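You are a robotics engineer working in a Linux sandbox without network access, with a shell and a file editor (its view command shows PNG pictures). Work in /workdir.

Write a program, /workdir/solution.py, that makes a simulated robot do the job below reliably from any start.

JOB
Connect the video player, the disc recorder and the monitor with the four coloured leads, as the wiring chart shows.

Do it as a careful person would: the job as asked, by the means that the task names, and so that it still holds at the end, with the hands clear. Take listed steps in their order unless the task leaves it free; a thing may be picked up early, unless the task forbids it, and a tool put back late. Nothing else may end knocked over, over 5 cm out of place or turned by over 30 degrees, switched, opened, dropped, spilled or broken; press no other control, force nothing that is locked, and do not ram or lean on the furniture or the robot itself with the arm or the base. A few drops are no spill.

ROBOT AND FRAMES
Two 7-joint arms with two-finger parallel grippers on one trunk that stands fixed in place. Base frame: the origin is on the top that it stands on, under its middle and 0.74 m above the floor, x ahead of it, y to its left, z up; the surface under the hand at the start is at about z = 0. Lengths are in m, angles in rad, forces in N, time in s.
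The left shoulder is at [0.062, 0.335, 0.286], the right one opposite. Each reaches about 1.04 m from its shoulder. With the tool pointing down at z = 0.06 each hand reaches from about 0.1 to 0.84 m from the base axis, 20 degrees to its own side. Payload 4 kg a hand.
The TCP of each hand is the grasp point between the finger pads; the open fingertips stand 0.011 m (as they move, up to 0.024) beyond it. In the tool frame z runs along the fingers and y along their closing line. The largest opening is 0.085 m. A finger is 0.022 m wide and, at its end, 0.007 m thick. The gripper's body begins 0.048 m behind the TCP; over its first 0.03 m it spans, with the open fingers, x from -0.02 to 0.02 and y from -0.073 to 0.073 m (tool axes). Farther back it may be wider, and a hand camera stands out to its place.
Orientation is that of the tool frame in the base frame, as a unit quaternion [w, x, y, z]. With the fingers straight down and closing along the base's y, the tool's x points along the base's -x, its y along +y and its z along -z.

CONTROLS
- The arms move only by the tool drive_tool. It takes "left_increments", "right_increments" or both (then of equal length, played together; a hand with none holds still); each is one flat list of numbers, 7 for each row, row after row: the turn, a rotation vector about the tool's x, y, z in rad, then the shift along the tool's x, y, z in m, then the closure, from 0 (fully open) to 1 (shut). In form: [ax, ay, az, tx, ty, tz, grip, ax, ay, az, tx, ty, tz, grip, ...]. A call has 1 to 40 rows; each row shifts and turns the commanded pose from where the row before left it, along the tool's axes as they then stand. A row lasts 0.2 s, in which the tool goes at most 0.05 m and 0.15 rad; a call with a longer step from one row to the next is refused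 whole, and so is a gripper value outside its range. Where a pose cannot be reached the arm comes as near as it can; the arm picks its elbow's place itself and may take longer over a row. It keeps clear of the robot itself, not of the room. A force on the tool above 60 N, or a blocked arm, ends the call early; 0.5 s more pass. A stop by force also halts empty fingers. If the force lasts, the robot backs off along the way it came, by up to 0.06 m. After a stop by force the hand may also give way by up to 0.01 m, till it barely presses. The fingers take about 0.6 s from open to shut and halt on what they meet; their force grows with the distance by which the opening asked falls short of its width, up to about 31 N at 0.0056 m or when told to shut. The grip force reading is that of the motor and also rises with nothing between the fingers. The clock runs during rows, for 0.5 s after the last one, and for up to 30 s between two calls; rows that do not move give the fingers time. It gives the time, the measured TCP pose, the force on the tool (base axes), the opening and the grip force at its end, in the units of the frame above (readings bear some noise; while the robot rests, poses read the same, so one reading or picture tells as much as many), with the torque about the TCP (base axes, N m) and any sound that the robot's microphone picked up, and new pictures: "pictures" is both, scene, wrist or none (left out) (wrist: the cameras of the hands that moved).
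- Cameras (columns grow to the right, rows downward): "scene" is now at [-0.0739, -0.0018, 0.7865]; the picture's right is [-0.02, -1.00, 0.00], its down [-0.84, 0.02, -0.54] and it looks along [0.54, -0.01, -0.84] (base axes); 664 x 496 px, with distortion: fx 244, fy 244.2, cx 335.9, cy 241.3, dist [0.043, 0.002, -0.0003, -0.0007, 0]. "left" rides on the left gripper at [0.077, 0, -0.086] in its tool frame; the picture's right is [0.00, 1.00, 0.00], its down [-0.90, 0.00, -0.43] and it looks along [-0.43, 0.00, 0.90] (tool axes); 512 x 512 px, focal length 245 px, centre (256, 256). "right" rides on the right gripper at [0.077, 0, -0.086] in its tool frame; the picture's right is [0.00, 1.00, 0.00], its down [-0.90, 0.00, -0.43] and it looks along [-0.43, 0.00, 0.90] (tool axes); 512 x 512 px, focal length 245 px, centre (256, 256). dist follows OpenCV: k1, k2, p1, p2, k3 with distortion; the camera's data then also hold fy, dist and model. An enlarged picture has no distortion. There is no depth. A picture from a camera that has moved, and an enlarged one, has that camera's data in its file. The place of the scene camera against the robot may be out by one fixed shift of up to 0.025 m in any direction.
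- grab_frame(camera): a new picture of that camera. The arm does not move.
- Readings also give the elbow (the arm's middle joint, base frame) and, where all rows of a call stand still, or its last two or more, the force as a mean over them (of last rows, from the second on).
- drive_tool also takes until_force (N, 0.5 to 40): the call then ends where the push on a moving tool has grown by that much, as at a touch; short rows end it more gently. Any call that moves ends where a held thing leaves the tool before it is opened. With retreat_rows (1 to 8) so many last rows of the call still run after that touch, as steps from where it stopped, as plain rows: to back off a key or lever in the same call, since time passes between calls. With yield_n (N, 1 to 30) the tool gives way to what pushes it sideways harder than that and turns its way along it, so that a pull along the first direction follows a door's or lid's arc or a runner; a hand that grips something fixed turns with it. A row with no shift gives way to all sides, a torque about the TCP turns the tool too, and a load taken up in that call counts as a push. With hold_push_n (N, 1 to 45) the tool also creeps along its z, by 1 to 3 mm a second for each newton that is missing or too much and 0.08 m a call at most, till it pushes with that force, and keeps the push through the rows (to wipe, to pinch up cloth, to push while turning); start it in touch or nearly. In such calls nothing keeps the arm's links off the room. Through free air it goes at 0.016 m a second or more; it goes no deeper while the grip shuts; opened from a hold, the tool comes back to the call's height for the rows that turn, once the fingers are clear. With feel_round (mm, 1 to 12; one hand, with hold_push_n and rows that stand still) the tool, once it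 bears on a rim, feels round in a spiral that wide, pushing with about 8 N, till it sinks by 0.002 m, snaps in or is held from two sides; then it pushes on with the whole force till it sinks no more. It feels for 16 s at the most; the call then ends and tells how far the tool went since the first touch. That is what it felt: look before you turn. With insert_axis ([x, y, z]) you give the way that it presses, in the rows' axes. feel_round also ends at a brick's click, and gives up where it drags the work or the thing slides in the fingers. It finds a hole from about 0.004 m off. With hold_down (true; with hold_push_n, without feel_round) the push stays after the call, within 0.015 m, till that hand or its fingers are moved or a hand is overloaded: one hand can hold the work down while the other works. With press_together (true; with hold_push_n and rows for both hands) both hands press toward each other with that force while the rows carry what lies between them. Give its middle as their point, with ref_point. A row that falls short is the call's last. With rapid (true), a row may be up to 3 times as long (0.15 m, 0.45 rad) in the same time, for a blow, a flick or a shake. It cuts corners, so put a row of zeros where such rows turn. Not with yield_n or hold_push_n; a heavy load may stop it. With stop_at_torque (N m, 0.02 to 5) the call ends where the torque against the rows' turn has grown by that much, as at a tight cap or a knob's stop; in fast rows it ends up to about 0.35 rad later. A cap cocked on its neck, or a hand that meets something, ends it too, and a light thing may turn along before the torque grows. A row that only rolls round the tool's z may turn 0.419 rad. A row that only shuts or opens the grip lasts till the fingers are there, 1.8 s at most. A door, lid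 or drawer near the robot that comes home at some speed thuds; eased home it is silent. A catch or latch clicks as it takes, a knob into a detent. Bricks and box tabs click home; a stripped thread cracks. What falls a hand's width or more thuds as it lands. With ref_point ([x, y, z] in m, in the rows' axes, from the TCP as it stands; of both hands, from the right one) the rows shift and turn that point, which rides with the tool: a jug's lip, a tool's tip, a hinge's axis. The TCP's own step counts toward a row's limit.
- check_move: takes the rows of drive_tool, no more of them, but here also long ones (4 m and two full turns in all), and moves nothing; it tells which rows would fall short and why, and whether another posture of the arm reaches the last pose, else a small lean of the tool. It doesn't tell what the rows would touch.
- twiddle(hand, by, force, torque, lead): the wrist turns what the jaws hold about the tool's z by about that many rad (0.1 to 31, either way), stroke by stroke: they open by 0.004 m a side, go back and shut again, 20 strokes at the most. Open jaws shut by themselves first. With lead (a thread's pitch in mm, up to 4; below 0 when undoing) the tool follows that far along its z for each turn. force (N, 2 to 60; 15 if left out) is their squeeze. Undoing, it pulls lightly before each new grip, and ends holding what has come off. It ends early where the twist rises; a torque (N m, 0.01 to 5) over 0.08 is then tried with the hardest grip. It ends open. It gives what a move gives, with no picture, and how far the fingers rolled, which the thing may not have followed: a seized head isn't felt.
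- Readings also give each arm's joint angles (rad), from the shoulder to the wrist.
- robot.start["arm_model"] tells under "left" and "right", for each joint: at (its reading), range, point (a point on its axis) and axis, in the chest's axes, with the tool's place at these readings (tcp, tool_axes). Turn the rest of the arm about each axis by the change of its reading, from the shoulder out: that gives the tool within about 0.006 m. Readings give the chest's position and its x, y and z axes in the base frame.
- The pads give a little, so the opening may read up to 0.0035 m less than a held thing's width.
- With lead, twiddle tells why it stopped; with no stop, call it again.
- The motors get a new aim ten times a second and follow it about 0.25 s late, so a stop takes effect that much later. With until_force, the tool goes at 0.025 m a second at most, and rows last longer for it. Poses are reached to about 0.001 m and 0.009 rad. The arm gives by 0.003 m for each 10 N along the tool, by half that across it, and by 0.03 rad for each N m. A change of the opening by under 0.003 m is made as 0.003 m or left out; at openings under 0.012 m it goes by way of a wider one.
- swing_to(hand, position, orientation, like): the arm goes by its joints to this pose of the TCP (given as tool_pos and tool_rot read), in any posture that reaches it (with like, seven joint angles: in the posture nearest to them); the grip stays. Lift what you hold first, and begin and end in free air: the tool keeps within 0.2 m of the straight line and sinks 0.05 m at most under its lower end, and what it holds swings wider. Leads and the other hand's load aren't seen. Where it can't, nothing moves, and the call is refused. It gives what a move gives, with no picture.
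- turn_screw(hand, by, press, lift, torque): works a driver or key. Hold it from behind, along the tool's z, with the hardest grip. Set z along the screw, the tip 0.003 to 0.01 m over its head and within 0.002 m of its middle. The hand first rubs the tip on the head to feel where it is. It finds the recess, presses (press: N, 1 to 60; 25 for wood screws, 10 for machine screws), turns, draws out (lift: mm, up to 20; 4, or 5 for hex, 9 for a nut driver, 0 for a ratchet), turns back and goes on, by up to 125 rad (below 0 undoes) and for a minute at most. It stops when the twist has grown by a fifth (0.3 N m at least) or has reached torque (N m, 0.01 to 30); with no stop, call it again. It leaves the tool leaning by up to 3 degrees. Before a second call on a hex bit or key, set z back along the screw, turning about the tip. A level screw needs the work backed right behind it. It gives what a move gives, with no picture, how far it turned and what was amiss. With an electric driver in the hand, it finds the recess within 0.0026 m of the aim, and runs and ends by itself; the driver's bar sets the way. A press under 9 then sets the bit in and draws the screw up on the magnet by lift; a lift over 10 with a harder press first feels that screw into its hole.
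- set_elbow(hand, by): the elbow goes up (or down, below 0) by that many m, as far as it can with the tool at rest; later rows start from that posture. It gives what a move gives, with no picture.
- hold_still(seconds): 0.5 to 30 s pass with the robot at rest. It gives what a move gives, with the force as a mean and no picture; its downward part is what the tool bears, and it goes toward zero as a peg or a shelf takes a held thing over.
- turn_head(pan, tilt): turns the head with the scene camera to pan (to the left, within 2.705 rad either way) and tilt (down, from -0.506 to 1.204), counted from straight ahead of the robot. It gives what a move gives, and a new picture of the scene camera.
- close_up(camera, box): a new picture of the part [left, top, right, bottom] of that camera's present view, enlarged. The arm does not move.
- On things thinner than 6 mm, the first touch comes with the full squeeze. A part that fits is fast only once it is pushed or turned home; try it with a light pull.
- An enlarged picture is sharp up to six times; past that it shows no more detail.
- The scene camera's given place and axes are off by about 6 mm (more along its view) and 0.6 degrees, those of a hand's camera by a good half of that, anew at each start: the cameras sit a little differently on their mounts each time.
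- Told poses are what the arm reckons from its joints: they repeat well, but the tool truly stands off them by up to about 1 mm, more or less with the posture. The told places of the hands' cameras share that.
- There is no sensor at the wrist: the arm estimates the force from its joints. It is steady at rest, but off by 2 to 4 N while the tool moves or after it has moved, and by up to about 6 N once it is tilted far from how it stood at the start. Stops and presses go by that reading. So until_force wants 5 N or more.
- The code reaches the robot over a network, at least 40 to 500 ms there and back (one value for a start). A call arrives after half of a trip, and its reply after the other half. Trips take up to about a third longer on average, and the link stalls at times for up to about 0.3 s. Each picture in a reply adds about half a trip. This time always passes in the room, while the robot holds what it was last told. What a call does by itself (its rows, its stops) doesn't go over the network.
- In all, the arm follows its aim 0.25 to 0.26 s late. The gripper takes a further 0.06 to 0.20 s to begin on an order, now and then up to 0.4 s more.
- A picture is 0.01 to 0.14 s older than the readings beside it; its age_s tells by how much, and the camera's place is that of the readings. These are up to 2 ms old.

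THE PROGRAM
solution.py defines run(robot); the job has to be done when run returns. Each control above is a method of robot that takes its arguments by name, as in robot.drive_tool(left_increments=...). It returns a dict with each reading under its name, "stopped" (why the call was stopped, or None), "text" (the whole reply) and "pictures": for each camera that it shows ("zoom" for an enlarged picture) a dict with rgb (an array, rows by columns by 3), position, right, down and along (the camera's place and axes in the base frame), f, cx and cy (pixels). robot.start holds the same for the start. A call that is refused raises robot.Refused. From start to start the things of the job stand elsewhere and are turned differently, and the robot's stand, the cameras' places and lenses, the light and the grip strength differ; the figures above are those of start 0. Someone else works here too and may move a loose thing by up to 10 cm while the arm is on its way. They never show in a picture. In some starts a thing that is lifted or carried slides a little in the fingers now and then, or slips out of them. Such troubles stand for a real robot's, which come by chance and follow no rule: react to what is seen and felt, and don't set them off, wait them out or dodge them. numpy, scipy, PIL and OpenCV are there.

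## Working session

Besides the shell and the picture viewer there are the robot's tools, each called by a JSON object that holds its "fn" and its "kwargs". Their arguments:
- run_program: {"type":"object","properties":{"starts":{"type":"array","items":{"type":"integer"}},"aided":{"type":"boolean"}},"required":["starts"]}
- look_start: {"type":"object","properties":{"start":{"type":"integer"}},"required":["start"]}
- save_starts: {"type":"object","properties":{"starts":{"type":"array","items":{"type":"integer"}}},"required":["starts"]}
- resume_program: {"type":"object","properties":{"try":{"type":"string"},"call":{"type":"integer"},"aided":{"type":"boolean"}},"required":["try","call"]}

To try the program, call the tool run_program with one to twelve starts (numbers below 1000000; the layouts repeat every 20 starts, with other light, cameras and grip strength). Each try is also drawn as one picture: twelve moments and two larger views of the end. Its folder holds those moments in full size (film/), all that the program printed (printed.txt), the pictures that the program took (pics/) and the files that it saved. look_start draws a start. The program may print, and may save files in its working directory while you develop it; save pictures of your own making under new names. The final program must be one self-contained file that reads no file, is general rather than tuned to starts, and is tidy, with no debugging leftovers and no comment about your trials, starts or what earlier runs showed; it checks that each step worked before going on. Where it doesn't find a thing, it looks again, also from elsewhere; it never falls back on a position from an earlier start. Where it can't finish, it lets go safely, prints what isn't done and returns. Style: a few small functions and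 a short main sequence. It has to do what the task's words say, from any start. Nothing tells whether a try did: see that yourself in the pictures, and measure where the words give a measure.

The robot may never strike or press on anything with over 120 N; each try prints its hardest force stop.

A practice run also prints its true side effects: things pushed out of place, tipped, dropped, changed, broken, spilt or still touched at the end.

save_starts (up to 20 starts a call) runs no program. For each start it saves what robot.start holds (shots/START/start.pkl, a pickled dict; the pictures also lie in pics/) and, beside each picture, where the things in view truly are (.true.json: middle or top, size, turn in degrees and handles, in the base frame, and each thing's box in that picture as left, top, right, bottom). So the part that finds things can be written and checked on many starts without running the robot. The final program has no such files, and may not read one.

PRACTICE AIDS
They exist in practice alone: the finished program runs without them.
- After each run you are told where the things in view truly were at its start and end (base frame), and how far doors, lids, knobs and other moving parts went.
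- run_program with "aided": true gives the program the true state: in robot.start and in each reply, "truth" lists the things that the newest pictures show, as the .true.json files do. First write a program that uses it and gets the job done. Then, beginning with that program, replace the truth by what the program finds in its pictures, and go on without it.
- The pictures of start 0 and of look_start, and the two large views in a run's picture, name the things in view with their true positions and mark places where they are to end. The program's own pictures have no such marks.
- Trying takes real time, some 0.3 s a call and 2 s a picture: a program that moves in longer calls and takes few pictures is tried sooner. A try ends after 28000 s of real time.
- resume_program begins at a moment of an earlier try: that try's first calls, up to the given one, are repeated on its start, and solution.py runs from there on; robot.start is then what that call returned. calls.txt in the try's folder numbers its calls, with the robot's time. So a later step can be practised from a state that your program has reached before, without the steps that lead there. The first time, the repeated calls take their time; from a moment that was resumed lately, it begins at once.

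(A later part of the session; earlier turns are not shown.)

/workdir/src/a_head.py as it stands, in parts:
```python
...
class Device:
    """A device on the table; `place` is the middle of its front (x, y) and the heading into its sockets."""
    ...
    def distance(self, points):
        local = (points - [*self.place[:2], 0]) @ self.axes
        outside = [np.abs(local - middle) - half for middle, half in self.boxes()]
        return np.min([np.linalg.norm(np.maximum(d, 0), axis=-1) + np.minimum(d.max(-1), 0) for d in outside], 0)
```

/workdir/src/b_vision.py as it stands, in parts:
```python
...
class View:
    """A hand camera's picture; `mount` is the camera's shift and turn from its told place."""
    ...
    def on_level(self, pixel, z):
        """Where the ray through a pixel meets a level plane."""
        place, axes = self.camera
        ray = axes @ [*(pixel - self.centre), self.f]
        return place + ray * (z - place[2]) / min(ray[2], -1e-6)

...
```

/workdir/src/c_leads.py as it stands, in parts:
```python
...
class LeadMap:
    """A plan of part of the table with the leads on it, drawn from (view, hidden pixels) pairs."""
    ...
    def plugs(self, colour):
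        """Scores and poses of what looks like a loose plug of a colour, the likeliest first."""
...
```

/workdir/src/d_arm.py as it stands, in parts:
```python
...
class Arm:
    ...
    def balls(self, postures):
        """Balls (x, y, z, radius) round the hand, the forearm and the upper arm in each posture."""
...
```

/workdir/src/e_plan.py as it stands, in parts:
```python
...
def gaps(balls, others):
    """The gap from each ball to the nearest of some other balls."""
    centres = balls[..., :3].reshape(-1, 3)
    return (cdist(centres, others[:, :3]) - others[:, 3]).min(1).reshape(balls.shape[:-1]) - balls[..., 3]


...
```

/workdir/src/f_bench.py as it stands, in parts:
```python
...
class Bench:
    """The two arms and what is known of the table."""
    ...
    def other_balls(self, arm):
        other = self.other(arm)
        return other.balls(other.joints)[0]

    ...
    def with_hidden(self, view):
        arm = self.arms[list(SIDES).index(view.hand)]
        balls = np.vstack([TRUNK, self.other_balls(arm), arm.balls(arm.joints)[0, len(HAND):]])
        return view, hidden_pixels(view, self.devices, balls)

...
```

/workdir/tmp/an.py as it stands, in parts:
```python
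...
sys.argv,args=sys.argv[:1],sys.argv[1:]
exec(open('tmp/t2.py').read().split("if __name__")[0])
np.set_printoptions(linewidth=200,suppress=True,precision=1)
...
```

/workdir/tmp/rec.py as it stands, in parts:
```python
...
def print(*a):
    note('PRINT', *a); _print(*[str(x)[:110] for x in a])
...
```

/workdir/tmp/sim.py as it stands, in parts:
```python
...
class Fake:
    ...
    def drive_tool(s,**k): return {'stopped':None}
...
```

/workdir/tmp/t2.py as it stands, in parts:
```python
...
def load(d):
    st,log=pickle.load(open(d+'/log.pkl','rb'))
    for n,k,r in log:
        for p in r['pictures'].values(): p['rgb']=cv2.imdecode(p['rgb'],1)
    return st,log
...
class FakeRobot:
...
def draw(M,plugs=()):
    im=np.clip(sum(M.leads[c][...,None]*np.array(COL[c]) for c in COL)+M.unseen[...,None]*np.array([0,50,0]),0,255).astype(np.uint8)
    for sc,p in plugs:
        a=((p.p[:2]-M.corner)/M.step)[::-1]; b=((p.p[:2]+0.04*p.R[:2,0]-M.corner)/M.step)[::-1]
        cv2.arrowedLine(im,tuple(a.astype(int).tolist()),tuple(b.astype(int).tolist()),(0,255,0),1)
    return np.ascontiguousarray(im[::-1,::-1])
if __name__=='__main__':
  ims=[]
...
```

```bash
cd /workdir && cat > tmp/hov.py <<'E'
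import sys
args=sys.argv[1:]
exec(open('tmp/t2.py').read().split("if __name__")[0].replace("[a-e]","[a-h]"))
def note(*a,**k): pass
def bench_at(st,log,n):
    b=Bench(FakeRobot(st)); rd=b.arms[0].readings; b.arms[0].robot.Refused=KeyError
    for name,kw,r in log:
        if name=='note':
            a=kw['args']
            if a[0]=='survey':
                b.devices={k:Device(k,v) for k,v in a[4].items()}
                for arm,m in zip(b.arms,a[5]): arm.mount[:]=m
            if a[0]=='job': job=a
            if a[0]=='push' and a[1]=='snap': b.devices[job[2]].filled.add(job[1])
            continue
        if r['n']>n: break
        rd.update({k:v for k,v in r.items() if k!='pictures'}); last=(name,kw,r)
    return b,last
def view_of(b,last):
    name,kw,r=last; h=kw['camera']; arm=b.arms[h=='right']
    return View(list(r['pictures'].values())[0],h,arm.mount)
if __name__=='__main__':
  ims=[]; cache={}
  for a in args:
    d,n,c=a.split(':'); d='runs/'+d
    if d not in cache: cache[d]=load(d)
    st,log=cache[d]; b,last=bench_at(st,log,int(n)); v=view_of(b,last)
    place=v.on_level(np.array(v.rgb.shape[:2])/2,0.006)
    M=LeadMap([b.with_hidden(v)],place,(0.07,0.07),0.0005); P=M.plugs(c)
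    print(a,[(round(s,2),p.p[:2].round(3).tolist(),round(np.degrees(p.heading))) for s,p in P],[x['centre'] for x in last[2].get('truth',[]) if x['name']==c+' plug'])
    ims.append(np.vstack([cv2.resize(list(last[2]['pictures'].values())[0]['rgb'][...,::-1],(320,320)),cv2.resize(draw(M,P),(320,320))]))
  cv2.imwrite('tmp/o.png',np.hstack(ims))
E
python tmp/hov.py 013_start6:50:white 013_start6:89:white 013_start6:125:white 013_start6:338:white 013_start6:212:yellow
```

```text
013_start6:50:white [] [[0.437, 0.323, 0.006], [0.358, -0.116, 0.006]]
013_start6:89:white [] [[0.437, 0.323, 0.006], [0.358, -0.116, 0.006]]
013_start6:125:white [] [[0.446, 0.321, 0.006], [0.359, -0.114, 0.006]]
013_start6:338:white [] [[0.455, 0.177, 0.042], [0.184, -0.119, 0.006]]
013_start6:212:yellow [] [[0.459, 0.228, 0.042], [0.324, -0.136, 0.006]]
```

View /workdir/tmp/o.png

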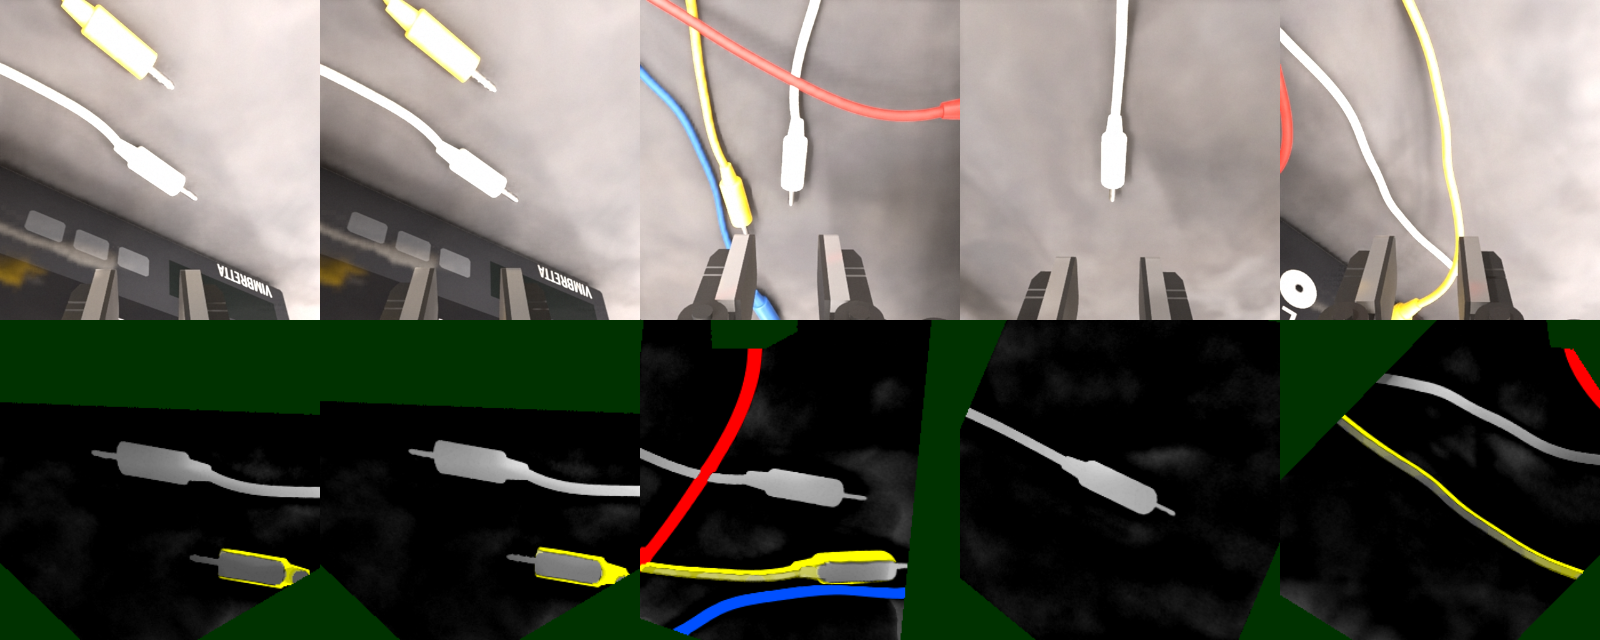

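```bash
cd /workdir && grep -E "rank|drag |job|stuck|PRINT|END" runs/013_start13/notes.txt | cut -c1-130 | sed -n 11,40p; echo; grep -v follow runs/013_start12/notes.txt | grep -B9 -A1 PRINT | cut -c1-150; echo;  grep -v follow runs/013_start16/notes.txt | grep -B8 -A1 PRINT | cut -c1-150; python tmp/an.py runs/013_start1[26]; grep -h "heard" runs/013*/notes.txt | cut -c1-200 | head
```

```text
 143 t=247.3 rank wr:1 rr:1 bm:1 br:4
 143 t=247.3 job white recorder left -2.686 0.200 0.0000 [0.278 -0.192] -39 0.500
 169 t=292.7 rank rr:0 bm:1 br:4
 169 t=292.7 job red recorder left -1.910 0.350 0.0000 [0.184 -0.204] -74 0.800
 195 t=338.7 rank bm:0 br:3
 195 t=338.7 stuck blue monitor [0.126 -0.469 0.0060] -85
 195 t=338.7 drag blue left -0.207 plug [0.177 -0.0510] -108 at [0.152 -0.0981] 75 0.150 [0.0600 -0.120] 0.0000
 210 t=390.8 rank bm:0 br:3
 210 t=390.8 stuck blue monitor [0.126 -0.472 0.0060] -85
 210 t=390.8 drag blue left 1.009 plug [0.264 -0.111] 34 at [0.199 -0.159] -135 0.150 [0.0000 -0.0900] -0.700
 225 t=446.0 rank bm:0 br:3
 225 t=446.0 drag blue right 2.657 plug [0.126 -0.471] -85 at [0.125 -0.478] 90 0.350 [0.0900 0.0600] 0.0000
 240 t=482.2 rank bm:0 br:3
 240 t=482.2 drag blue left 2.338 plug [0.211 -0.415] -56 at [0.209 -0.410] -75 0.150 [0.0300 0.0900] 0.0000
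 257 t=536.4 rank bm:0 br:3
 257 t=536.4 drag blue left -0.419 plug [0.241 -0.325] -33 at [0.244 -0.327] -45 0.150 [0.0000 0.0600] 0.0000
 272 t=564.7 rank bm:0 br:3
 272 t=564.7 drag blue left -1.019 plug [0.240 -0.267] -22 at [0.237 -0.264] -30 0.150 [-0.0300 0.0300] 0.0000
 287 t=592.1 rank bm:0 br:3
 287 t=592.1 drag blue left -1.090 plug [0.208 -0.238] -22 at [0.206 -0.237] -30 0.350 [0.0600 -0.0300] 0.0000
 302 t=620.2 rank bm:0 br:0
 302 t=620.2 drag blue left -0.727 plug [0.269 -0.268] -22 at [0.264 -0.266] -15 0.150 [-0.0300 -0.0300] -0.700
 317 t=648.8 rank bm:0 br:3
 317 t=648.8 drag blue left -0.447 plug [0.237 -0.301] -33 at [0.240 -0.304] -45 0.150 [0.0300 -0.0300] 0.0000
 332 t=677.5 rank bm:0 br:3
 332 t=677.5 drag blue left -0.449 plug [0.267 -0.331] -33 at [0.269 -0.333] -30 0.150 [0.0300 0.0600] 0.0000
 348 t=707.3 rank bm:0 br:3
 348 t=707.3 drag blue left -0.864 plug [0.295 -0.273] -10 at [0.294 -0.272] -15 0.350 [-0.0300 0.0300] 0.0000
 363 t=736.6 rank bm:0 br:0
 363 t=736.6 drag blue left -0.615 plug [0.264 -0.243] -4.766 at [0.264 -0.242] -15 0.150 [0.0300 -0.0600] 0.0000

 178 t=318.5 gripped 0.0120
 178 t=318.5 hold
 186 t=333.4 brace [0.532 -0.285 0.258] [-0.0003 -0.0004 -0.0005] [-8.800 -0.600 25] None
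 188 t=335.0 standoff 0.610 [0.0010 0.0012 -0.0000]
 190 t=339.7 push None [0.0092 -0.0008 -0.0023] [-8.310 2.080 0.730]
 190 t=339.7 depth [0.0010 -0.0006 -0.0019]
 191 t=342.3 push None None [-26 16 5.180]
 191 t=342.3 depth [0.0045 -0.0017 -0.0042]
 194 t=345.3    [drive_tool] stopped in row 4 (left hand): the held thing left the tool; the commanded pose is now the measured one | heard None
 203 t=360.8 PRINT Setback: the way to the monitor's blue socket is blocked
 207 t=367.9 rank bm:0 br:0
 207 t=367.9 drag blue left -0.114 plug [0.421 -0.289] -171 at [0.429 -0.287] 0.0000 0.350 [-0.120 0.0300] 0.700
 211 t=378.7 pinch [0.0000 0.0033 0.0000] 0.0145
 213 t=381.4 down [-0.0000 -0.0008 -0.0001] [1.300 -1.100 -1.200]
 214 t=382.6 gripped 0.0000
 216 t=385.0 PRINT Setback: the left hand does not hold what it should
 220 t=392.3 rank bm:0 br:0

 177 t=321.1 standoff 0.537 [0.0011 -0.0002 0.0000]
 179 t=327.0 push snap [0.0146 0.0000 0.0010] [-13 0.840 2.440]
 179 t=327.0 depth [0.0049 0.0014 0.0009]
 187 t=339.3 rank wp:3 yp:1
 187 t=339.3 drag yellow right -0.182 plug [0.413 0.276] -119 at [0.404 0.274] 30 0.350 [-0.0900 0.0300] 0.700
 191 t=350.0 pinch [0.0007 -0.0012 0.0000] 0.0240
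 193 t=352.7 down [0.0004 0.0001 0.0006] [0.300 0.0000 -0.900]
 194 t=353.9 gripped 0.0000
 196 t=356.8 PRINT Setback: the right hand does not hold what it should
 200 t=363.9 rank wp:3 yp:2
runs/013_start12
wp l: [ 2.3 -0.2  0.1] [ 3.4  0.  -0.3] [ 3.3 -0.1 -0.2] [snap] [-1.6 -0.7  0.8]
yp l: [ 2.8 -0.1  0. ] [3.5 0.3 0.5] [ 3.7 -0.4  0.3] [snap] [-1.7 -0.5  0.7]
wr r: [ 1.9  0.8 -0. ] [2.4 0.8 0.4] [2.4 0.1 0.1] [snap] [-1.4  0.5  2.8]
rr r: [2.2 0.7 0.1] [2.6 0.8 0.6] [2.8 0.6 0.6] [snap] [-3.1  0.4  2.8]
rp l: [ 2.4 -0.5  0. ] [ 2.7 -0.1 -0.2] [ 2.9 -0.8  0.1] [snap] [-4.1 -0.6  1.3]
yr r: [1.9 0.5 0.1] [3.3 1.  1. ] [ 2.6  0.4 -0. ] [snap] [-2.6 -0.1  1.4]
bm l: [ 2.1  1.3 -0.1] [ 1.6 -0.3 -0.3] [ 2.2 -0.3 -0.1] [None] [None] [-5.1 -0.2  3.3]
bm r: [ 2.6  0.3 -0.1] [ 3.1  0.2 -0.1] [ 2.9  0.4 -0.3] [snap] [-3.8  0.6  3. ]
br r: [ 2.4 -0.4 -0. ] [ 2.6  0.3 -0.3] [ 2.7  0.5 -0.6] [snap] [-3.1  0.4  0.2]
runs/013_start16
rp l: [4.  0.  0.1] [4.3 0.4 0.2] [ 3.9 -0.3  0.5] [snap] [ 3.6 -0.6  0.8]
yr r: [ 2.5 -0.5  0. ] [ 2.2 -0.4 -0.2] [1.9 0.2 0.8] [snap] [ 2.5 -0.5  0.1]
wr r: [2.1 0.3 0.1] [ 1.6 -0.4  0.1] [ 1.2 -0.2  0.4] [snap] [-1.   0.1  2.8]
rr l: [ 1.2 -0.1  0. ] [ 1.4  0.1 -0.6] [ 1.4 -0.3  0.4] [snap] [-2.1  0.4  2.5]
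bm l: [1.9 0.7 0. ] [1.9 0.3 2. ] [ 1.4 -0.1  2.3] [snap] [ 1.7 -0.3  2.3]
br r: [ 3.4 -0.5 -0. ] [ 2.6 -0.3 -0.1] [ 3.4 -0.3  0.3] [snap] [1.5 0.2 0.4]
wp l: [ 4.4 -0.5 -0. ] [4.  0.1 0.3] [4.2 0.2 0.4] [snap] [ 3.6 -0.7  0.3]
yp r: [ 3.4 -0.4 -0.1] [ 3.4  0.1 -0.2] [ 2.6 -0.6  0.1] [snap] [ 2.5 -0.6  1.2]
 194 t=345.3    [drive_tool] stopped in row 4 (left hand): the held thing left the tool; the commanded pose is now the measured one | heard None
 217 t=460.5    [drive_tool] None | heard pop
```

```bash
cd /workdir && cat > tmp/seq.py <<'E'
import sys
d,a,b,colour=sys.argv[1:5]
exec(open('tmp/t2.py').read().split("if __name__")[0])
np.set_printoptions(linewidth=200,suppress=True,precision=4)
st,log=load('runs/'+d)
ims=[]
for name,kw,r in log:
    if name!='note' and int(a)<=r['n']<=int(b):
        if r['pictures']:
            if name=='close_up' or len(sys.argv)>5: ims.append(cv2.resize(list(r['pictures'].values())[0]['rgb'][...,::-1],(360,360)))
            print(r['n'],name,[ (x['centre'],x['tilt']) for x in r.get('truth',[]) if x['name']==colour+' plug'])
        else:
            h='left' if ('left_increments' in kw or kw.get('hand')=='left') else 'right'
            print(r['n'],h,r['time_s'],r[h+'_tool_pos'],r[h+'_contact_force'],r[h+'_width'],r.get('heard'),str(r['stopped'])[:50])
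while len(ims)%4: ims.append(ims[0]*0)
cv2.imwrite('tmp/o.png',np.vstack([np.hstack(ims[i:i+4]) for i in range(0,len(ims),4)]))
E
python tmp/seq.py 013_start12 186 215 blue
```

```text
186 right 333.4 [0.5316, -0.2857, 0.2573] [-8.8, -0.6, 24.6] 0.0 None None
187 left 335.0 [0.4255, -0.2857, 0.0621] [-1.1, 0.6, -1.5] 0.012 None None
188 close_up [([0.229, 0.044, 0.006], 90), ([0.439, -0.286, 0.041], 90)]
189 left 336.0 [0.4309, -0.2843, 0.0637] [0.9, 1.5, -0.2] 0.012 None None
190 left 339.7 [0.4475, -0.2849, 0.0611] [-0.7, 1.0, -0.5] 0.012 None stopped in row 10 (left hand): it sank and bears a
191 left 342.3 [0.451, -0.286, 0.0588] [-35.7, 21.9, 3.0] 0.012 None None
192 close_up [([0.229, 0.044, 0.006], 90), ([0.457, -0.286, 0.041], 93)]
193 left 343.7 [0.4487, -0.2858, 0.0624] [8.1, -10.5, -12.1] 0.012 None None
194 left 345.3 [0.4163, -0.2842, 0.0685] [0.2, -1.2, -0.3] 0.0 None stopped in row 4 (left hand): the held thing left 
195 left 346.5 [0.4162, -0.2838, 0.1187] [-0.1, 0.3, -0.7] 0.0 None None
196 right 347.7 [0.5317, -0.2852, 0.3035] [-0.5, -0.2, -2.7] 0.0221 None None
197 right 349.8 [0.4607, -0.432, 0.427] [0.6, -0.9, -0.7] 0.0221 None None
198 right 352.0 [0.2481, -0.5801, 0.434] [-0.5, -0.1, -1.6] 0.0221 None None
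199 left 354.3 [0.4003, -0.3193, 0.1566] [-0.5, -0.8, -1.4] 0.0 None None
200 left 356.5 [0.1613, -0.2815, 0.1071] [0.5, -0.4, -0.9] 0.0 None None
201 left 358.4 [0.1618, -0.2813, 0.0308] [1.5, -2.3, 0.7] 0.0 None None
202 left 359.4 [0.162, -0.2813, 0.0309] [1.5, -2.4, 0.8] 0.0221 None None
203 left 360.8 [0.1644, -0.264, 0.1079] [-0.7, -0.7, -1.3] 0.0221 None None
204 left 365.1 [0.255, 0.2692, 0.3424] [1.4, -2.4, -1.7] 0.0221 None None
205 right 367.9 [0.255, -0.269, 0.3419] [-0.8, -0.2, -0.7] 0.0221 None None
206 grab_frame [([0.229, 0.044, 0.006], 90), ([0.451, -0.285, 0.037], 100)]
207 grab_frame [([0.229, 0.044, 0.006], 90), ([0.451, -0.285, 0.037], 100)]
208 right 373.2 [0.2471, -0.5805, 0.4341] [-0.1, -0.7, -1.3] 0.0221 None None
209 left 375.8 [0.2797, -0.0287, 0.3274] [0.1, -1.7, 0.7] 0.0221 None None
210 left 378.7 [0.421, -0.2872, 0.1056] [0.8, 0.3, -0.2] 0.0221 None None
211 close_up [([0.229, 0.044, 0.006], 90), ([0.451, -0.285, 0.037], 100)]
212 left 380.0 [0.4202, -0.2839, 0.047] [0.0, -0.6, 1.1] 0.0147 None None
213 left 381.4 [0.4208, -0.2848, 0.026] [1.3, -1.7, -0.1] 0.0147 None None
214 left 382.6 [0.4208, -0.2847, 0.0258] [1.8, -1.3, -1.8] 0.0 None None
215 left 383.6 [0.4209, -0.2847, 0.026] [1.7, -0.8, -1.3] 0.0221 None None
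```

View /workdir/tmp/o.png

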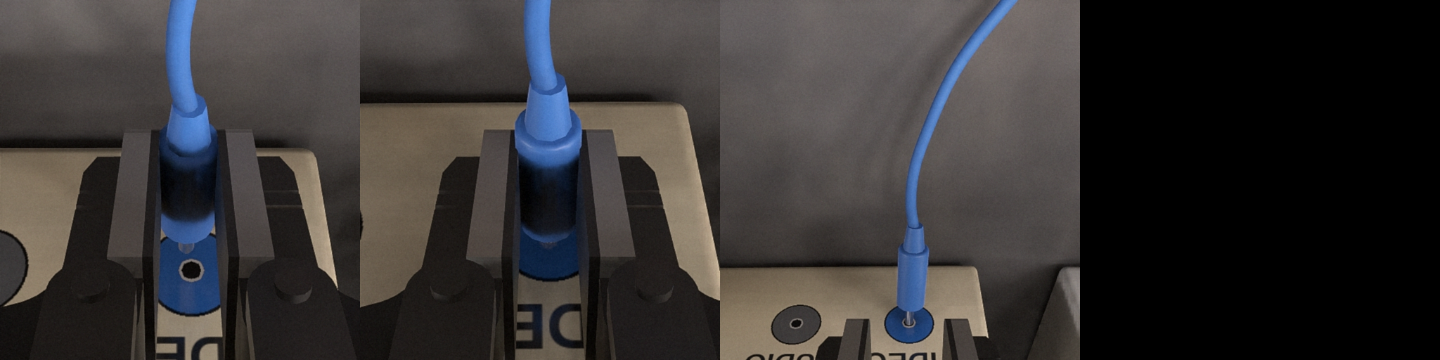

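```bash
cd /workdir && grep -h -A1 "push" runs/013*/notes.txt | grep -A3 "push None" | cut -c1-120; grep -E "job blue monitor" runs/013_start12/notes.txt; cat > solution.py <<'E'
import numpy as np
from scipy.spatial.transform import Rotation
def run(robot):
    r=robot.start; h='left'
    def show(r):
        print(r['time_s'],r.get('heard'),r[h+'_tool_pos'],r[h+'_contact_force'],r.get(h+'_mean force'),r.get(f'the {h} tool went since the first touch'),str(r['stopped'])[30:70])
        print([(x['centre'],x['tilt']) for x in robot.grab_frame(camera=h)['truth'] if 'plug' in x['name'] and x['centre'][2]>0.03 and abs(x['centre'][1]-r[h+'_tool_pos'][1])<0.02])
    show(r)
    R=Rotation.from_quat(np.roll(r[h+'_tool_rot'],-1)).as_matrix()
    for i in range(2):
        r=robot.drive_tool(left_increments=[0,0,0,0,0,0,1]*10,hold_push_n=28,feel_round=3,insert_axis=(np.array([1,0,0])@R).tolist()); show(r)
        if r.get('heard'): break
E
```

```text
 190 t=339.7 push None [0.0092 -0.0008 -0.0023] [-8.310 2.080 0.730]
 190 t=339.7 depth [0.0010 -0.0006 -0.0019]
 191 t=342.3 push None None [-26 16 5.180]
 191 t=342.3 depth [0.0045 -0.0017 -0.0042]
--
 233 t=413.9 push snap [0.0197 0.0002 -0.0024] [-15 -0.200 -0.430]
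 172 t=304.9 job blue monitor left 0.593 0.350 0.0000 [0.161 -0.292] -96 1.000
 220 t=392.3 job blue monitor right -1.472 0.200 -0.500 [0.435 -0.321] -33 0.500
```

{"fn": "resume_program", "kwargs": {"try": "013_start12", "call": 190, "aided": true}}

```text
start 12: the program ran to its end; ended at 374 s after 5 calls; force stops 0; side effects: av monitor is still touched; av blue lead b is still touched; picture: runs/014_start12/film.png
truly, at the start (base frame, m): yellow lead middle [0.38, 0.093, 0.003]; yellow plug middle [0.363, 0.316, 0.006], turned 4.0 degrees; yellow plug middle [0.392, -0.129, 0.006], turned -176.0 degrees; white lead middle [0.31, -0.004, 0.003]; white plug middle [0.341, 0.214, 0.006], turned -1.0 degrees; white plug middle [0.278, -0.223, 0.006], turned 173.0 degrees; red lead middle [0.344, 0.014, 0.003]; red plug middle [0.286, 0.229, 0.006], turned 7.0 degrees; red plug middle [0.402, -0.201, 0.006], turned -164.0 degrees; blue lead middle [0.193, -0.074, 0.003]; blue plug middle [0.221, 0.147, 0.006], turned -7.0 degrees; blue plug middle [0.161, -0.295, 0.006], turned 171.0 degrees; disc recorder middle [0.585, -0.075, 0.055], turned -90.0 degrees; video player middle [0.559, 0.275, 0.05], turned -91.0 degrees; video monitor middle [0.583, -0.354, 0.117], turned -90.0 degrees
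truly, at the end (base frame, m): yellow lead middle [0.341, 0.127, 0.022]; yellow plug middle [0.436, 0.237, 0.042], turned 87.0 degrees; yellow plug middle [0.464, 0.03, 0.042], turned -91.0 degrees; white lead middle [0.341, 0.076, 0.02]; white plug middle [0.435, 0.187, 0.042], turned 86.0 degrees; white plug middle [0.464, -0.019, 0.042], turned -93.0 degrees; red lead middle [0.343, 0.045, 0.022]; red plug middle [0.434, 0.137, 0.042], turned 92.0 degrees; red plug middle [0.464, -0.069, 0.042], turned -107.0 degrees; blue lead middle [0.303, -0.159, 0.011]; blue plug middle [0.229, 0.044, 0.006], turned 13.0 degrees; blue plug middle [0.456, -0.285, 0.041], turned -102.0 degrees; video monitor middle [0.583, -0.354, 0.117], turned -90.0 degrees; disc recorder middle [0.586, -0.075, 0.055], turned -90.0 degrees
339.7 None [0.4472, -0.285, 0.0611] [-0.7, 1.0, -0.5] [-8.31, 2.08, 0.73] [0.0092, -0.0008, -0.0023]  it sank and bears again, or is held fro
[([0.457, -0.285, 0.041], 92)]
356.6 None [0.4467, -0.2856, 0.0597] [-0.5, 0.1, -1.3] [-9.01, -0.83, 0.22] [-0.0005, -0.0005, -0.0014]  it sank and bears again, or is held fro
[([0.455, -0.285, 0.041], 93)]
373.9 None [0.4476, -0.2848, 0.0602] [-4.8, -0.6, -5.0] [-8.33, -0.33, -1.15] [0.0012, 0.0008, 0.0005] 
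[([0.456, -0.285, 0.041], 92)]
```

{"fn": "resume_program", "kwargs": {"try": "012_start0", "call": 85, "aided": true}}

```text
start 0: the program ran to its end; ended at 192 s after 5 calls; force stops 0; side effects: av player is still touched; av white lead a is still touched; picture: runs/015_start0/film.png
truly, at the start (base frame, m): yellow lead middle [0.397, 0.128, 0.003]; yellow plug middle [0.379, 0.35, 0.006], turned 5.0 degrees; yellow plug middle [0.427, -0.092, 0.006], turned -169.0 degrees; white lead middle [0.407, -0.053, 0.004]; white plug middle [0.433, 0.152, 0.006], turned -162.0 degrees; white plug middle [0.356, -0.264, 0.006], turned 1.0 degrees; red lead middle [0.369, -0.023, 0.003]; red plug middle [0.372, 0.196, 0.006], turned -16.0 degrees; red plug middle [0.414, -0.24, 0.006], turned -169.0 degrees; blue lead middle [0.24, -0.124, 0.003]; blue plug middle [0.215, 0.098, 0.006], turned 7.0 degrees; blue plug middle [0.261, -0.346, 0.006], turned -175.0 degrees; disc recorder middle [0.585, -0.075, 0.055], turned -90.0 degrees; video monitor middle [0.585, -0.344, 0.117], turned -89.0 degrees; video player middle [0.585, 0.27, 0.05], turned -90.0 degrees
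truly, at the end (base frame, m): yellow lead middle [0.397, 0.128, 0.003]; yellow plug middle [0.38, 0.35, 0.006], turned 6.0 degrees; yellow plug middle [0.428, -0.092, 0.006], turned -171.0 degrees; white lead middle [0.351, 0.037, 0.013]; white plug middle [0.458, 0.18, 0.043], turned 116.0 degrees; white plug middle [0.366, -0.175, 0.006], turned -166.0 degrees; red lead middle [0.37, -0.023, 0.003]; red plug middle [0.372, 0.196, 0.006], turned -14.0 degrees; red plug middle [0.414, -0.24, 0.006], turned -170.0 degrees; blue lead middle [0.286, -0.2, 0.013]; blue plug middle [0.463, -0.135, 0.042], turned -94.0 degrees; blue plug middle [0.269, -0.368, 0.006], turned -143.0 degrees; video player middle [0.585, 0.27, 0.05], turned -90.0 degrees; disc recorder middle [0.585, -0.075, 0.055], turned -90.0 degrees; leaflet middle [0.834, 0.0, 0.133], turned 90.0 degrees
176.3 None [0.4497, 0.1754, 0.0632] [-0.2, 0.6, -1.4] [-5.87, -2.08, 0.83] [0.0062, 0.0002, 0.0006]  it sank and bears again, or is held fro
[([0.458, 0.18, 0.043], 88)]
183.8 None [0.4512, 0.1755, 0.0636] [1.4, -0.6, -1.9] [-6.8, 0.16, 0.22] [0.0012, 0.0001, 0.0004]  it sank and bears again, or is held fro
[([0.458, 0.18, 0.043], 87)]
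191.3 None [0.4523, 0.1755, 0.064] [1.4, -0.6, -2.1] [-6.7, -0.25, -0.32] [0.001, 0.0001, 0.0001]  it sank and bears again, or is held fro
[([0.458, 0.18, 0.043], 87)]
```

```bash
cd /workdir && cat > solution.py <<'E'
import numpy as np
from scipy.spatial.transform import Rotation
def run(robot):
    r=robot.start; h='left'
    def show(r):
        print(r['time_s'],r.get('heard'),r[h+'_tool_pos'],r[h+'_contact_force'],r[h+'_torque'],r.get(h+'_mean force'),r.get(f'the {h} tool went since the first touch'),str(r['stopped'])[30:70])
        print([(x['centre'],x['tilt']) for x in robot.grab_frame(camera=h)['truth'] if 'plug' in x['name'] and x['centre'][2]>0.03 and abs(x['centre'][1]-r[h+'_tool_pos'][1])<0.02])
    R=Rotation.from_quat(np.roll(r[h+'_tool_rot'],-1)).as_matrix()
    p=np.array(r[h+'_tool_pos']); hole=np.array([0.477,0.18 if p[1]>0 else -0.285,0.042])
    ax=(np.array([1,0,0])@R).tolist()
    rows=[]
    for axis,amp in (([0,1,0],0.025),([0,0,1],0.015)):
        for s in (1,1,1,-1,-1,-1,-1,-1,-1,1,1,1):
            rows+=[*(np.array(axis)@R*amp*s),0,0,0,1]
    r=robot.drive_tool(left_increments=[float(x) for x in rows],hold_push_n=14,insert_axis=ax,ref_point=((hole-p)@R).tolist()); show(r)
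    if r.get('heard'): return
    r=robot.drive_tool(left_increments=[0,0,0,0,0,0,1]*10,hold_push_n=28,feel_round=2,insert_axis=ax); show(r)
E
```

```text
(no output)
```

{"fn": "resume_program", "kwargs": {"try": "013_start12", "call": 190, "aided": true}}

```text
start 12: the program ran to its end; ended at 362 s after 4 calls; force stops 0; side effects: av monitor is still touched; av blue lead b is still touched; picture: runs/016_start12/film.png
truly, at the start (base frame, m): yellow lead middle [0.38, 0.093, 0.003]; yellow plug middle [0.363, 0.316, 0.006], turned 4.0 degrees; yellow plug middle [0.392, -0.129, 0.006], turned -176.0 degrees; white lead middle [0.31, -0.004, 0.003]; white plug middle [0.341, 0.214, 0.006], turned -1.0 degrees; white plug middle [0.278, -0.223, 0.006], turned 173.0 degrees; red lead middle [0.344, 0.014, 0.003]; red plug middle [0.286, 0.229, 0.006], turned 7.0 degrees; red plug middle [0.402, -0.201, 0.006], turned -164.0 degrees; blue lead middle [0.193, -0.074, 0.003]; blue plug middle [0.221, 0.147, 0.006], turned -7.0 degrees; blue plug middle [0.161, -0.295, 0.006], turned 171.0 degrees; disc recorder middle [0.585, -0.075, 0.055], turned -90.0 degrees; video player middle [0.559, 0.275, 0.05], turned -91.0 degrees; video monitor middle [0.583, -0.354, 0.117], turned -90.0 degrees
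truly, at the end (base frame, m): yellow lead middle [0.341, 0.127, 0.022]; yellow plug middle [0.436, 0.237, 0.042], turned 87.0 degrees; yellow plug middle [0.464, 0.03, 0.042], turned -91.0 degrees; white lead middle [0.341, 0.076, 0.02]; white plug middle [0.435, 0.187, 0.042], turned 86.0 degrees; white plug middle [0.464, -0.019, 0.042], turned -93.0 degrees; red lead middle [0.343, 0.045, 0.022]; red plug middle [0.434, 0.137, 0.042], turned 92.0 degrees; red plug middle [0.464, -0.069, 0.042], turned -107.0 degrees; blue lead middle [0.303, -0.159, 0.012]; blue plug middle [0.229, 0.044, 0.006], turned 12.0 degrees; blue plug middle [0.456, -0.284, 0.041], turned -102.0 degrees; video monitor middle [0.583, -0.354, 0.117], turned -90.0 degrees; disc recorder middle [0.586, -0.075, 0.055], turned -90.0 degrees
345.1 None [0.4466, -0.2852, 0.0603] [-19.6, 10.1, 2.0] [-0.95, -2.55, 0.22] None None 
[([0.455, -0.285, 0.041], 93)]
362.1 None [0.4474, -0.2849, 0.0605] [-10.8, 4.1, 0.0] [-0.27, -0.76, 0.23] [-8.19, 2.63, -0.63] [0.0009, 0.0003, 0.0002] 
[([0.456, -0.284, 0.041], 92)]
```

{"fn": "resume_program", "kwargs": {"try": "012_start0", "call": 85, "aided": true}}

```text
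start 0: the program ran to its end; ended at 183 s after 2 calls; force stops 0; side effects: av player is still touched; av white lead a is still touched; picture: runs/017_start0/film.png
truly, at the start (base frame, m): yellow lead middle [0.397, 0.128, 0.003]; yellow plug middle [0.379, 0.35, 0.006], turned 5.0 degrees; yellow plug middle [0.427, -0.092, 0.006], turned -169.0 degrees; white lead middle [0.407, -0.053, 0.004]; white plug middle [0.433, 0.152, 0.006], turned -162.0 degrees; white plug middle [0.356, -0.264, 0.006], turned 1.0 degrees; red lead middle [0.369, -0.023, 0.003]; red plug middle [0.372, 0.196, 0.006], turned -16.0 degrees; red plug middle [0.414, -0.24, 0.006], turned -169.0 degrees; blue lead middle [0.24, -0.124, 0.003]; blue plug middle [0.215, 0.098, 0.006], turned 7.0 degrees; blue plug middle [0.261, -0.346, 0.006], turned -175.0 degrees; disc recorder middle [0.585, -0.075, 0.055], turned -90.0 degrees; video monitor middle [0.585, -0.344, 0.117], turned -89.0 degrees; video player middle [0.585, 0.27, 0.05], turned -90.0 degrees
truly, at the end (base frame, m): yellow lead middle [0.397, 0.128, 0.003]; yellow plug middle [0.38, 0.35, 0.006], turned 6.0 degrees; yellow plug middle [0.428, -0.092, 0.006], turned -171.0 degrees; white lead middle [0.354, 0.037, 0.011]; white plug middle [0.463, 0.18, 0.042], turned 93.0 degrees; white plug middle [0.366, -0.175, 0.006], turned -166.0 degrees; red lead middle [0.37, -0.023, 0.003]; red plug middle [0.372, 0.196, 0.006], turned -14.0 degrees; red plug middle [0.414, -0.24, 0.006], turned -170.0 degrees; blue lead middle [0.286, -0.2, 0.013]; blue plug middle [0.463, -0.135, 0.042], turned -94.0 degrees; blue plug middle [0.269, -0.368, 0.006], turned -143.0 degrees; video player middle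 [0.585, 0.27, 0.05], turned -90.0 degrees; disc recorder middle [0.585, -0.075, 0.055], turned -90.0 degrees; leaflet middle [0.834, 0.0, 0.133], turned 90.0 degrees
181.9 snap [0.4552, 0.1757, 0.0622] [-13.2, -2.4, 0.8] [0.27, 0.5, 0.13] None None 
[([0.463, 0.18, 0.042], 90)]
```

```bash
cd /workdir && python - <<'E'
import sys; sys.argv=sys.argv[:1]
exec(open('tmp/hov.py').read().split("if __name__=='__main__':")[0])
np.set_printoptions(precision=3)
st,log=load('runs/013_start12')
for n in (187,190,191):
    b,last=bench_at(st,log,n); a=b.arms[0]; r=last[2]
    print(a.joints,a.high,r['left_elbow'],r['left_torque'],r['left_contact_force'],r['right_contact_force'],r['right_tool_pos'],r['right_elbow'])
B=a.balls(a.joints)[0]
print(np.c_[B,b.devices['monitor'].distance(B[:,:3])-B[:,3],gaps(B,b.other_balls(a))][4:])
E
ls runs/016_start12/film
```

```text
[ 1.054  1.138 -0.339  0.841  0.702  1.14   1.672] [3.054 2.199 3.054 2.531 3.054 2.042 3.054] [0.2531, 0.002, 0.464] [-0.19, -0.33, -0.05] [-1.1, 0.6, -1.5] [-8.7, -0.7, 24.6] [0.5317, -0.2857, 0.2573] [0.2331, -0.2921, 0.6679]
[ 1.023  1.196 -0.361  0.7    0.665  1.225  1.775] [3.054 2.199 3.054 2.531 3.054 2.042 3.054] [0.2679, 0.0002, 0.442] [-0.14, -0.07, -0.03] [-0.7, 1.0, -0.5] [-8.7, -0.6, 24.7] [0.5317, -0.2856, 0.2573] [0.2331, -0.2921, 0.6679]
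[ 1.028  1.189 -0.344  0.73   0.681  1.19   1.751] [3.054 2.199 3.054 2.531 3.054 2.042 3.054] [0.2662, -0.0009, 0.445] [-2.24, -3.46, -0.2] [-35.7, 21.9, 3.0] [-7.4, -1.3, 23.8] [0.5323, -0.286, 0.2573] [0.2331, -0.2921, 0.6679]
[[ 0.444 -0.266  0.079  0.016  0.014  0.16 ]
 [ 0.432 -0.243  0.113  0.02   0.023  0.138]
 [ 0.415 -0.287  0.162  0.045  0.014  0.082]
 [ 0.399 -0.287  0.209  0.045  0.03   0.076]
 [ 0.383 -0.288  0.257  0.045  0.049  0.073]
 [ 0.366 -0.288  0.304  0.045  0.083  0.058]
 [ 0.35  -0.289  0.351  0.045  0.126  0.061]
 [ 0.341 -0.287  0.126  0.025  0.108  0.184]
 [ 0.344 -0.262  0.185  0.03   0.1    0.153]
 [ 0.344 -0.312  0.185  0.03   0.1    0.151]
 [ 0.266 -0.001  0.445  0.055  0.333  0.223]
 [ 0.287 -0.073  0.421  0.055  0.264  0.171]
 [ 0.308 -0.145  0.398  0.055  0.201  0.108]
 [ 0.329 -0.217  0.374  0.055  0.149  0.062]
 [ 0.266 -0.001  0.445  0.055  0.333  0.223]
 [ 0.226  0.066  0.413  0.055  0.386  0.284]
 [ 0.186  0.133  0.381  0.055  0.447  0.348]
 [ 0.145  0.199  0.349  0.055  0.515  0.415]]
00_336s.png
01_336s.png
02_336s.png
03_362s.png
04_362s.png
05_362s.png
06_362s.png
07_362s.png
08_362s.png
09_362s.png
10_362s.png
11_362s.png
```

View /workdir/runs/016_start12/film.png

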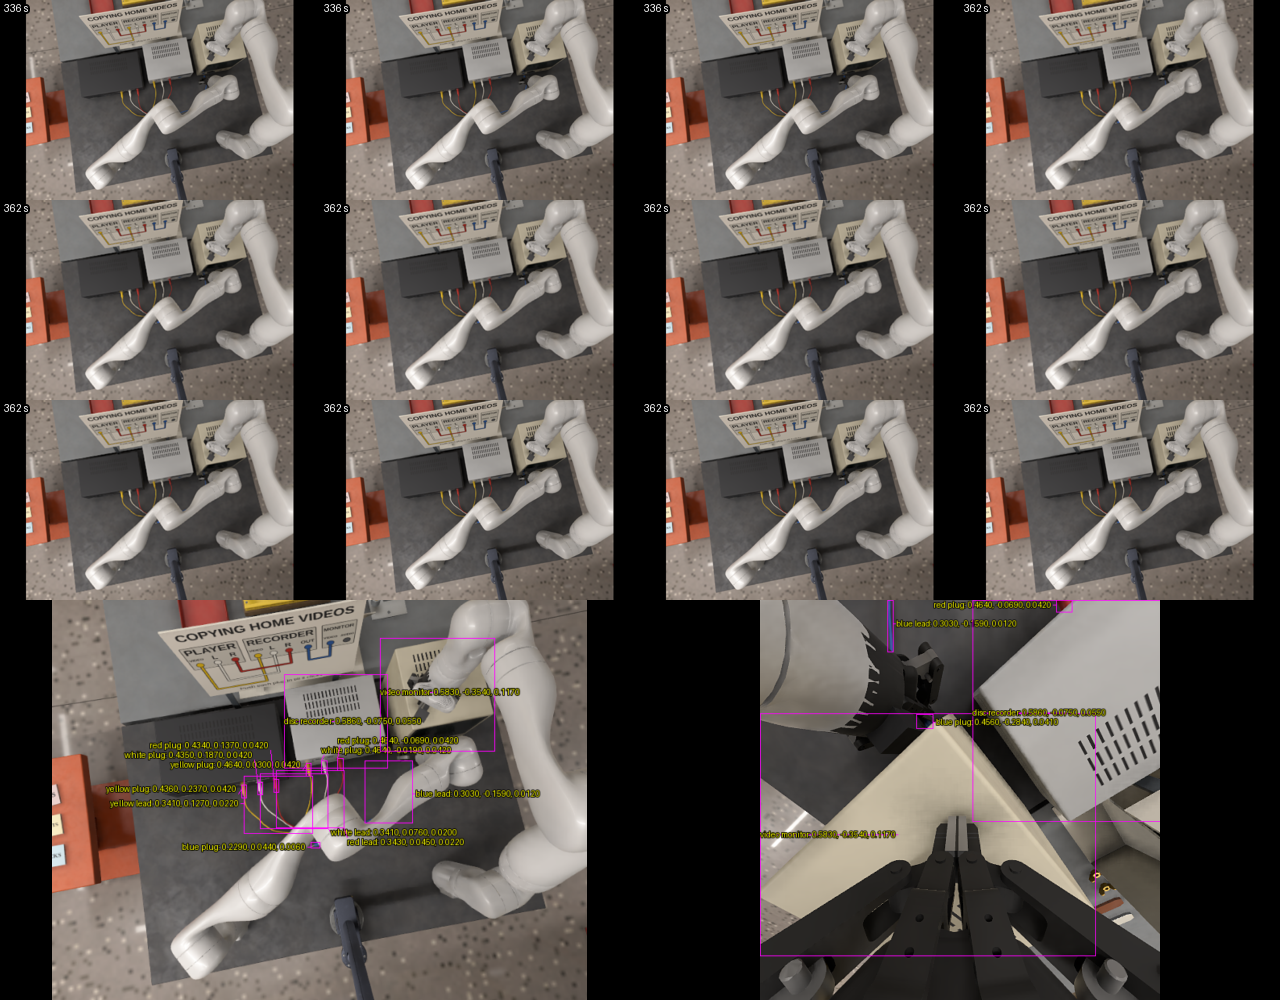

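```bash
cd /workdir && grep -h "job blue monitor" runs/01[023]*/notes.txt | cut -c14-60 | sort | awk '{print $4,$6,$7}' | sort | uniq -c; python - <<'E'
import sys; sys.argv=sys.argv[:1]
exec(open('tmp/hov.py').read().split("if __name__=='__main__':")[0])
st,log=load('runs/013_start12')
print([x for x in st['truth'] if 'monitor' in x['name']])
ims=[]
for name,kw,r in log:
    if name=='grab_frame' and r['n']<20 and kw['camera']=='right': ims.append(cv2.resize(r['pictures']['right']['rgb'][::-1,::-1,::-1],None,fx=1.5,fy=1.5))
print(len(ims))
cv2.imwrite('tmp/o.png',np.hstack(ims[1:3]))
E
```

```text
     14 left 0.350 0.0000
      1 right 0.200 -0.500
      1 right 0.350 -0.0000
      3 right 0.350 -0.250
      3 right 0.350 -0.500
[{'name': 'video monitor', 'centre': [0.583, -0.354, 0.117], 'size': [0.21, 0.22, 0.234], 'yaw': -90.0, 'tilt': 0, 'foot_top_z': [0.0, 0.234]}]
4
```

View /workdir/tmp/o.png

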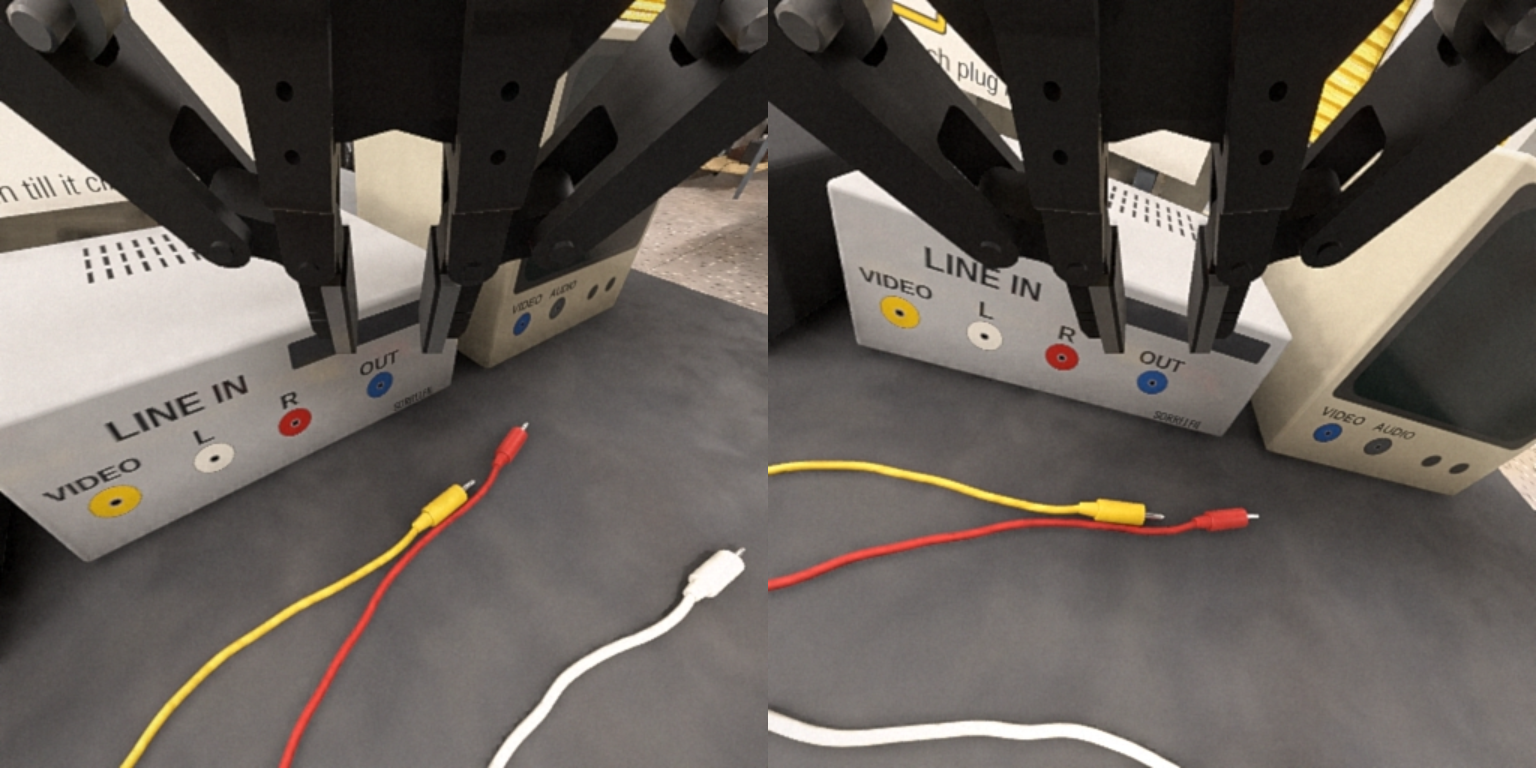

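```bash
cd /workdir && cat > solution.py <<'E'
import numpy as np, cv2
from scipy.spatial.transform import Rotation
def run(robot):
    r=robot.start; h='left'
    def show(r):
        print(r['time_s'],r.get('heard'),r[h+'_tool_pos'],r[h+'_contact_force'],r[h+'_torque'],r['right_contact_force'],str(r['stopped'])[30:70])
    R=Rotation.from_quat(np.roll(r[h+'_tool_rot'],-1)).as_matrix()
    ax=(np.array([1,0,0])@R).tolist()
    r=robot.drive_tool(left_increments=[0,0,0,0,0,0,0.74]); show(r)
    r=robot.drive_tool(left_increments=[0,0,0,0,0,0,0.74]*10,hold_push_n=12,insert_axis=ax); show(r)
    p=robot.close_up(camera='right',box=[60,0,360,300])['pictures']['zoom']['rgb']
    q=robot.close_up(camera='scene',box=[380,130,560,310])['pictures']['zoom']['rgb']
    cv2.imwrite('o.png',np.hstack([cv2.resize(x[...,::-1],(700,700)) for x in (p,q)]))
E
```

```text
(no output)
```

{"fn": "resume_program", "kwargs": {"try": "013_start12", "call": 190}}

```text
start 12: the program ran to its end; ended at 344 s after 4 calls; force stops 0; side effects: av monitor is still touched; picture: runs/018_start12/film.png
truly, at the start (base frame, m): yellow lead middle [0.38, 0.093, 0.003]; yellow plug middle [0.363, 0.316, 0.006], turned 4.0 degrees; yellow plug middle [0.392, -0.129, 0.006], turned -176.0 degrees; white lead middle [0.31, -0.004, 0.003]; white plug middle [0.341, 0.214, 0.006], turned -1.0 degrees; white plug middle [0.278, -0.223, 0.006], turned 173.0 degrees; red lead middle [0.344, 0.014, 0.003]; red plug middle [0.286, 0.229, 0.006], turned 7.0 degrees; red plug middle [0.402, -0.201, 0.006], turned -164.0 degrees; blue lead middle [0.193, -0.074, 0.003]; blue plug middle [0.221, 0.147, 0.006], turned -7.0 degrees; blue plug middle [0.161, -0.295, 0.006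], turned 171.0 degrees; disc recorder middle [0.585, -0.075, 0.055], turned -90.0 degrees; video player middle [0.559, 0.275, 0.05], turned -91.0 degrees; video monitor middle [0.583, -0.354, 0.117], turned -90.0 degrees
truly, at the end (base frame, m): yellow lead middle [0.341, 0.127, 0.022]; yellow plug middle [0.436, 0.237, 0.042], turned 87.0 degrees; yellow plug middle [0.464, 0.03, 0.042], turned -91.0 degrees; white lead middle [0.341, 0.076, 0.02]; white plug middle [0.435, 0.187, 0.042], turned 86.0 degrees; white plug middle [0.464, -0.019, 0.042], turned -93.0 degrees; red lead middle [0.343, 0.045, 0.022]; red plug middle [0.434, 0.137, 0.042], turned 92.0 degrees; red plug middle [0.464, -0.069, 0.042], turned -107.0 degrees; blue lead middle [0.303, -0.159, 0.012]; blue plug middle [0.457, -0.285, 0.042], turned -99.0 degrees; video monitor middle [0.583, -0.354, 0.117], turned -90.0 degrees; disc recorder middle [0.586, -0.075, 0.055], turned -90.0 degrees
340.9 None [0.4473, -0.2851, 0.0615] [0.6, -0.3, -0.7] [-0.1, -0.13, -0.02] [-8.6, -0.6, 24.7] 
343.5 None [0.4502, -0.2876, 0.0603] [-12.5, 5.3, 0.4] [-0.57, -1.35, 0.06] [-8.6, -0.7, 24.6]
```

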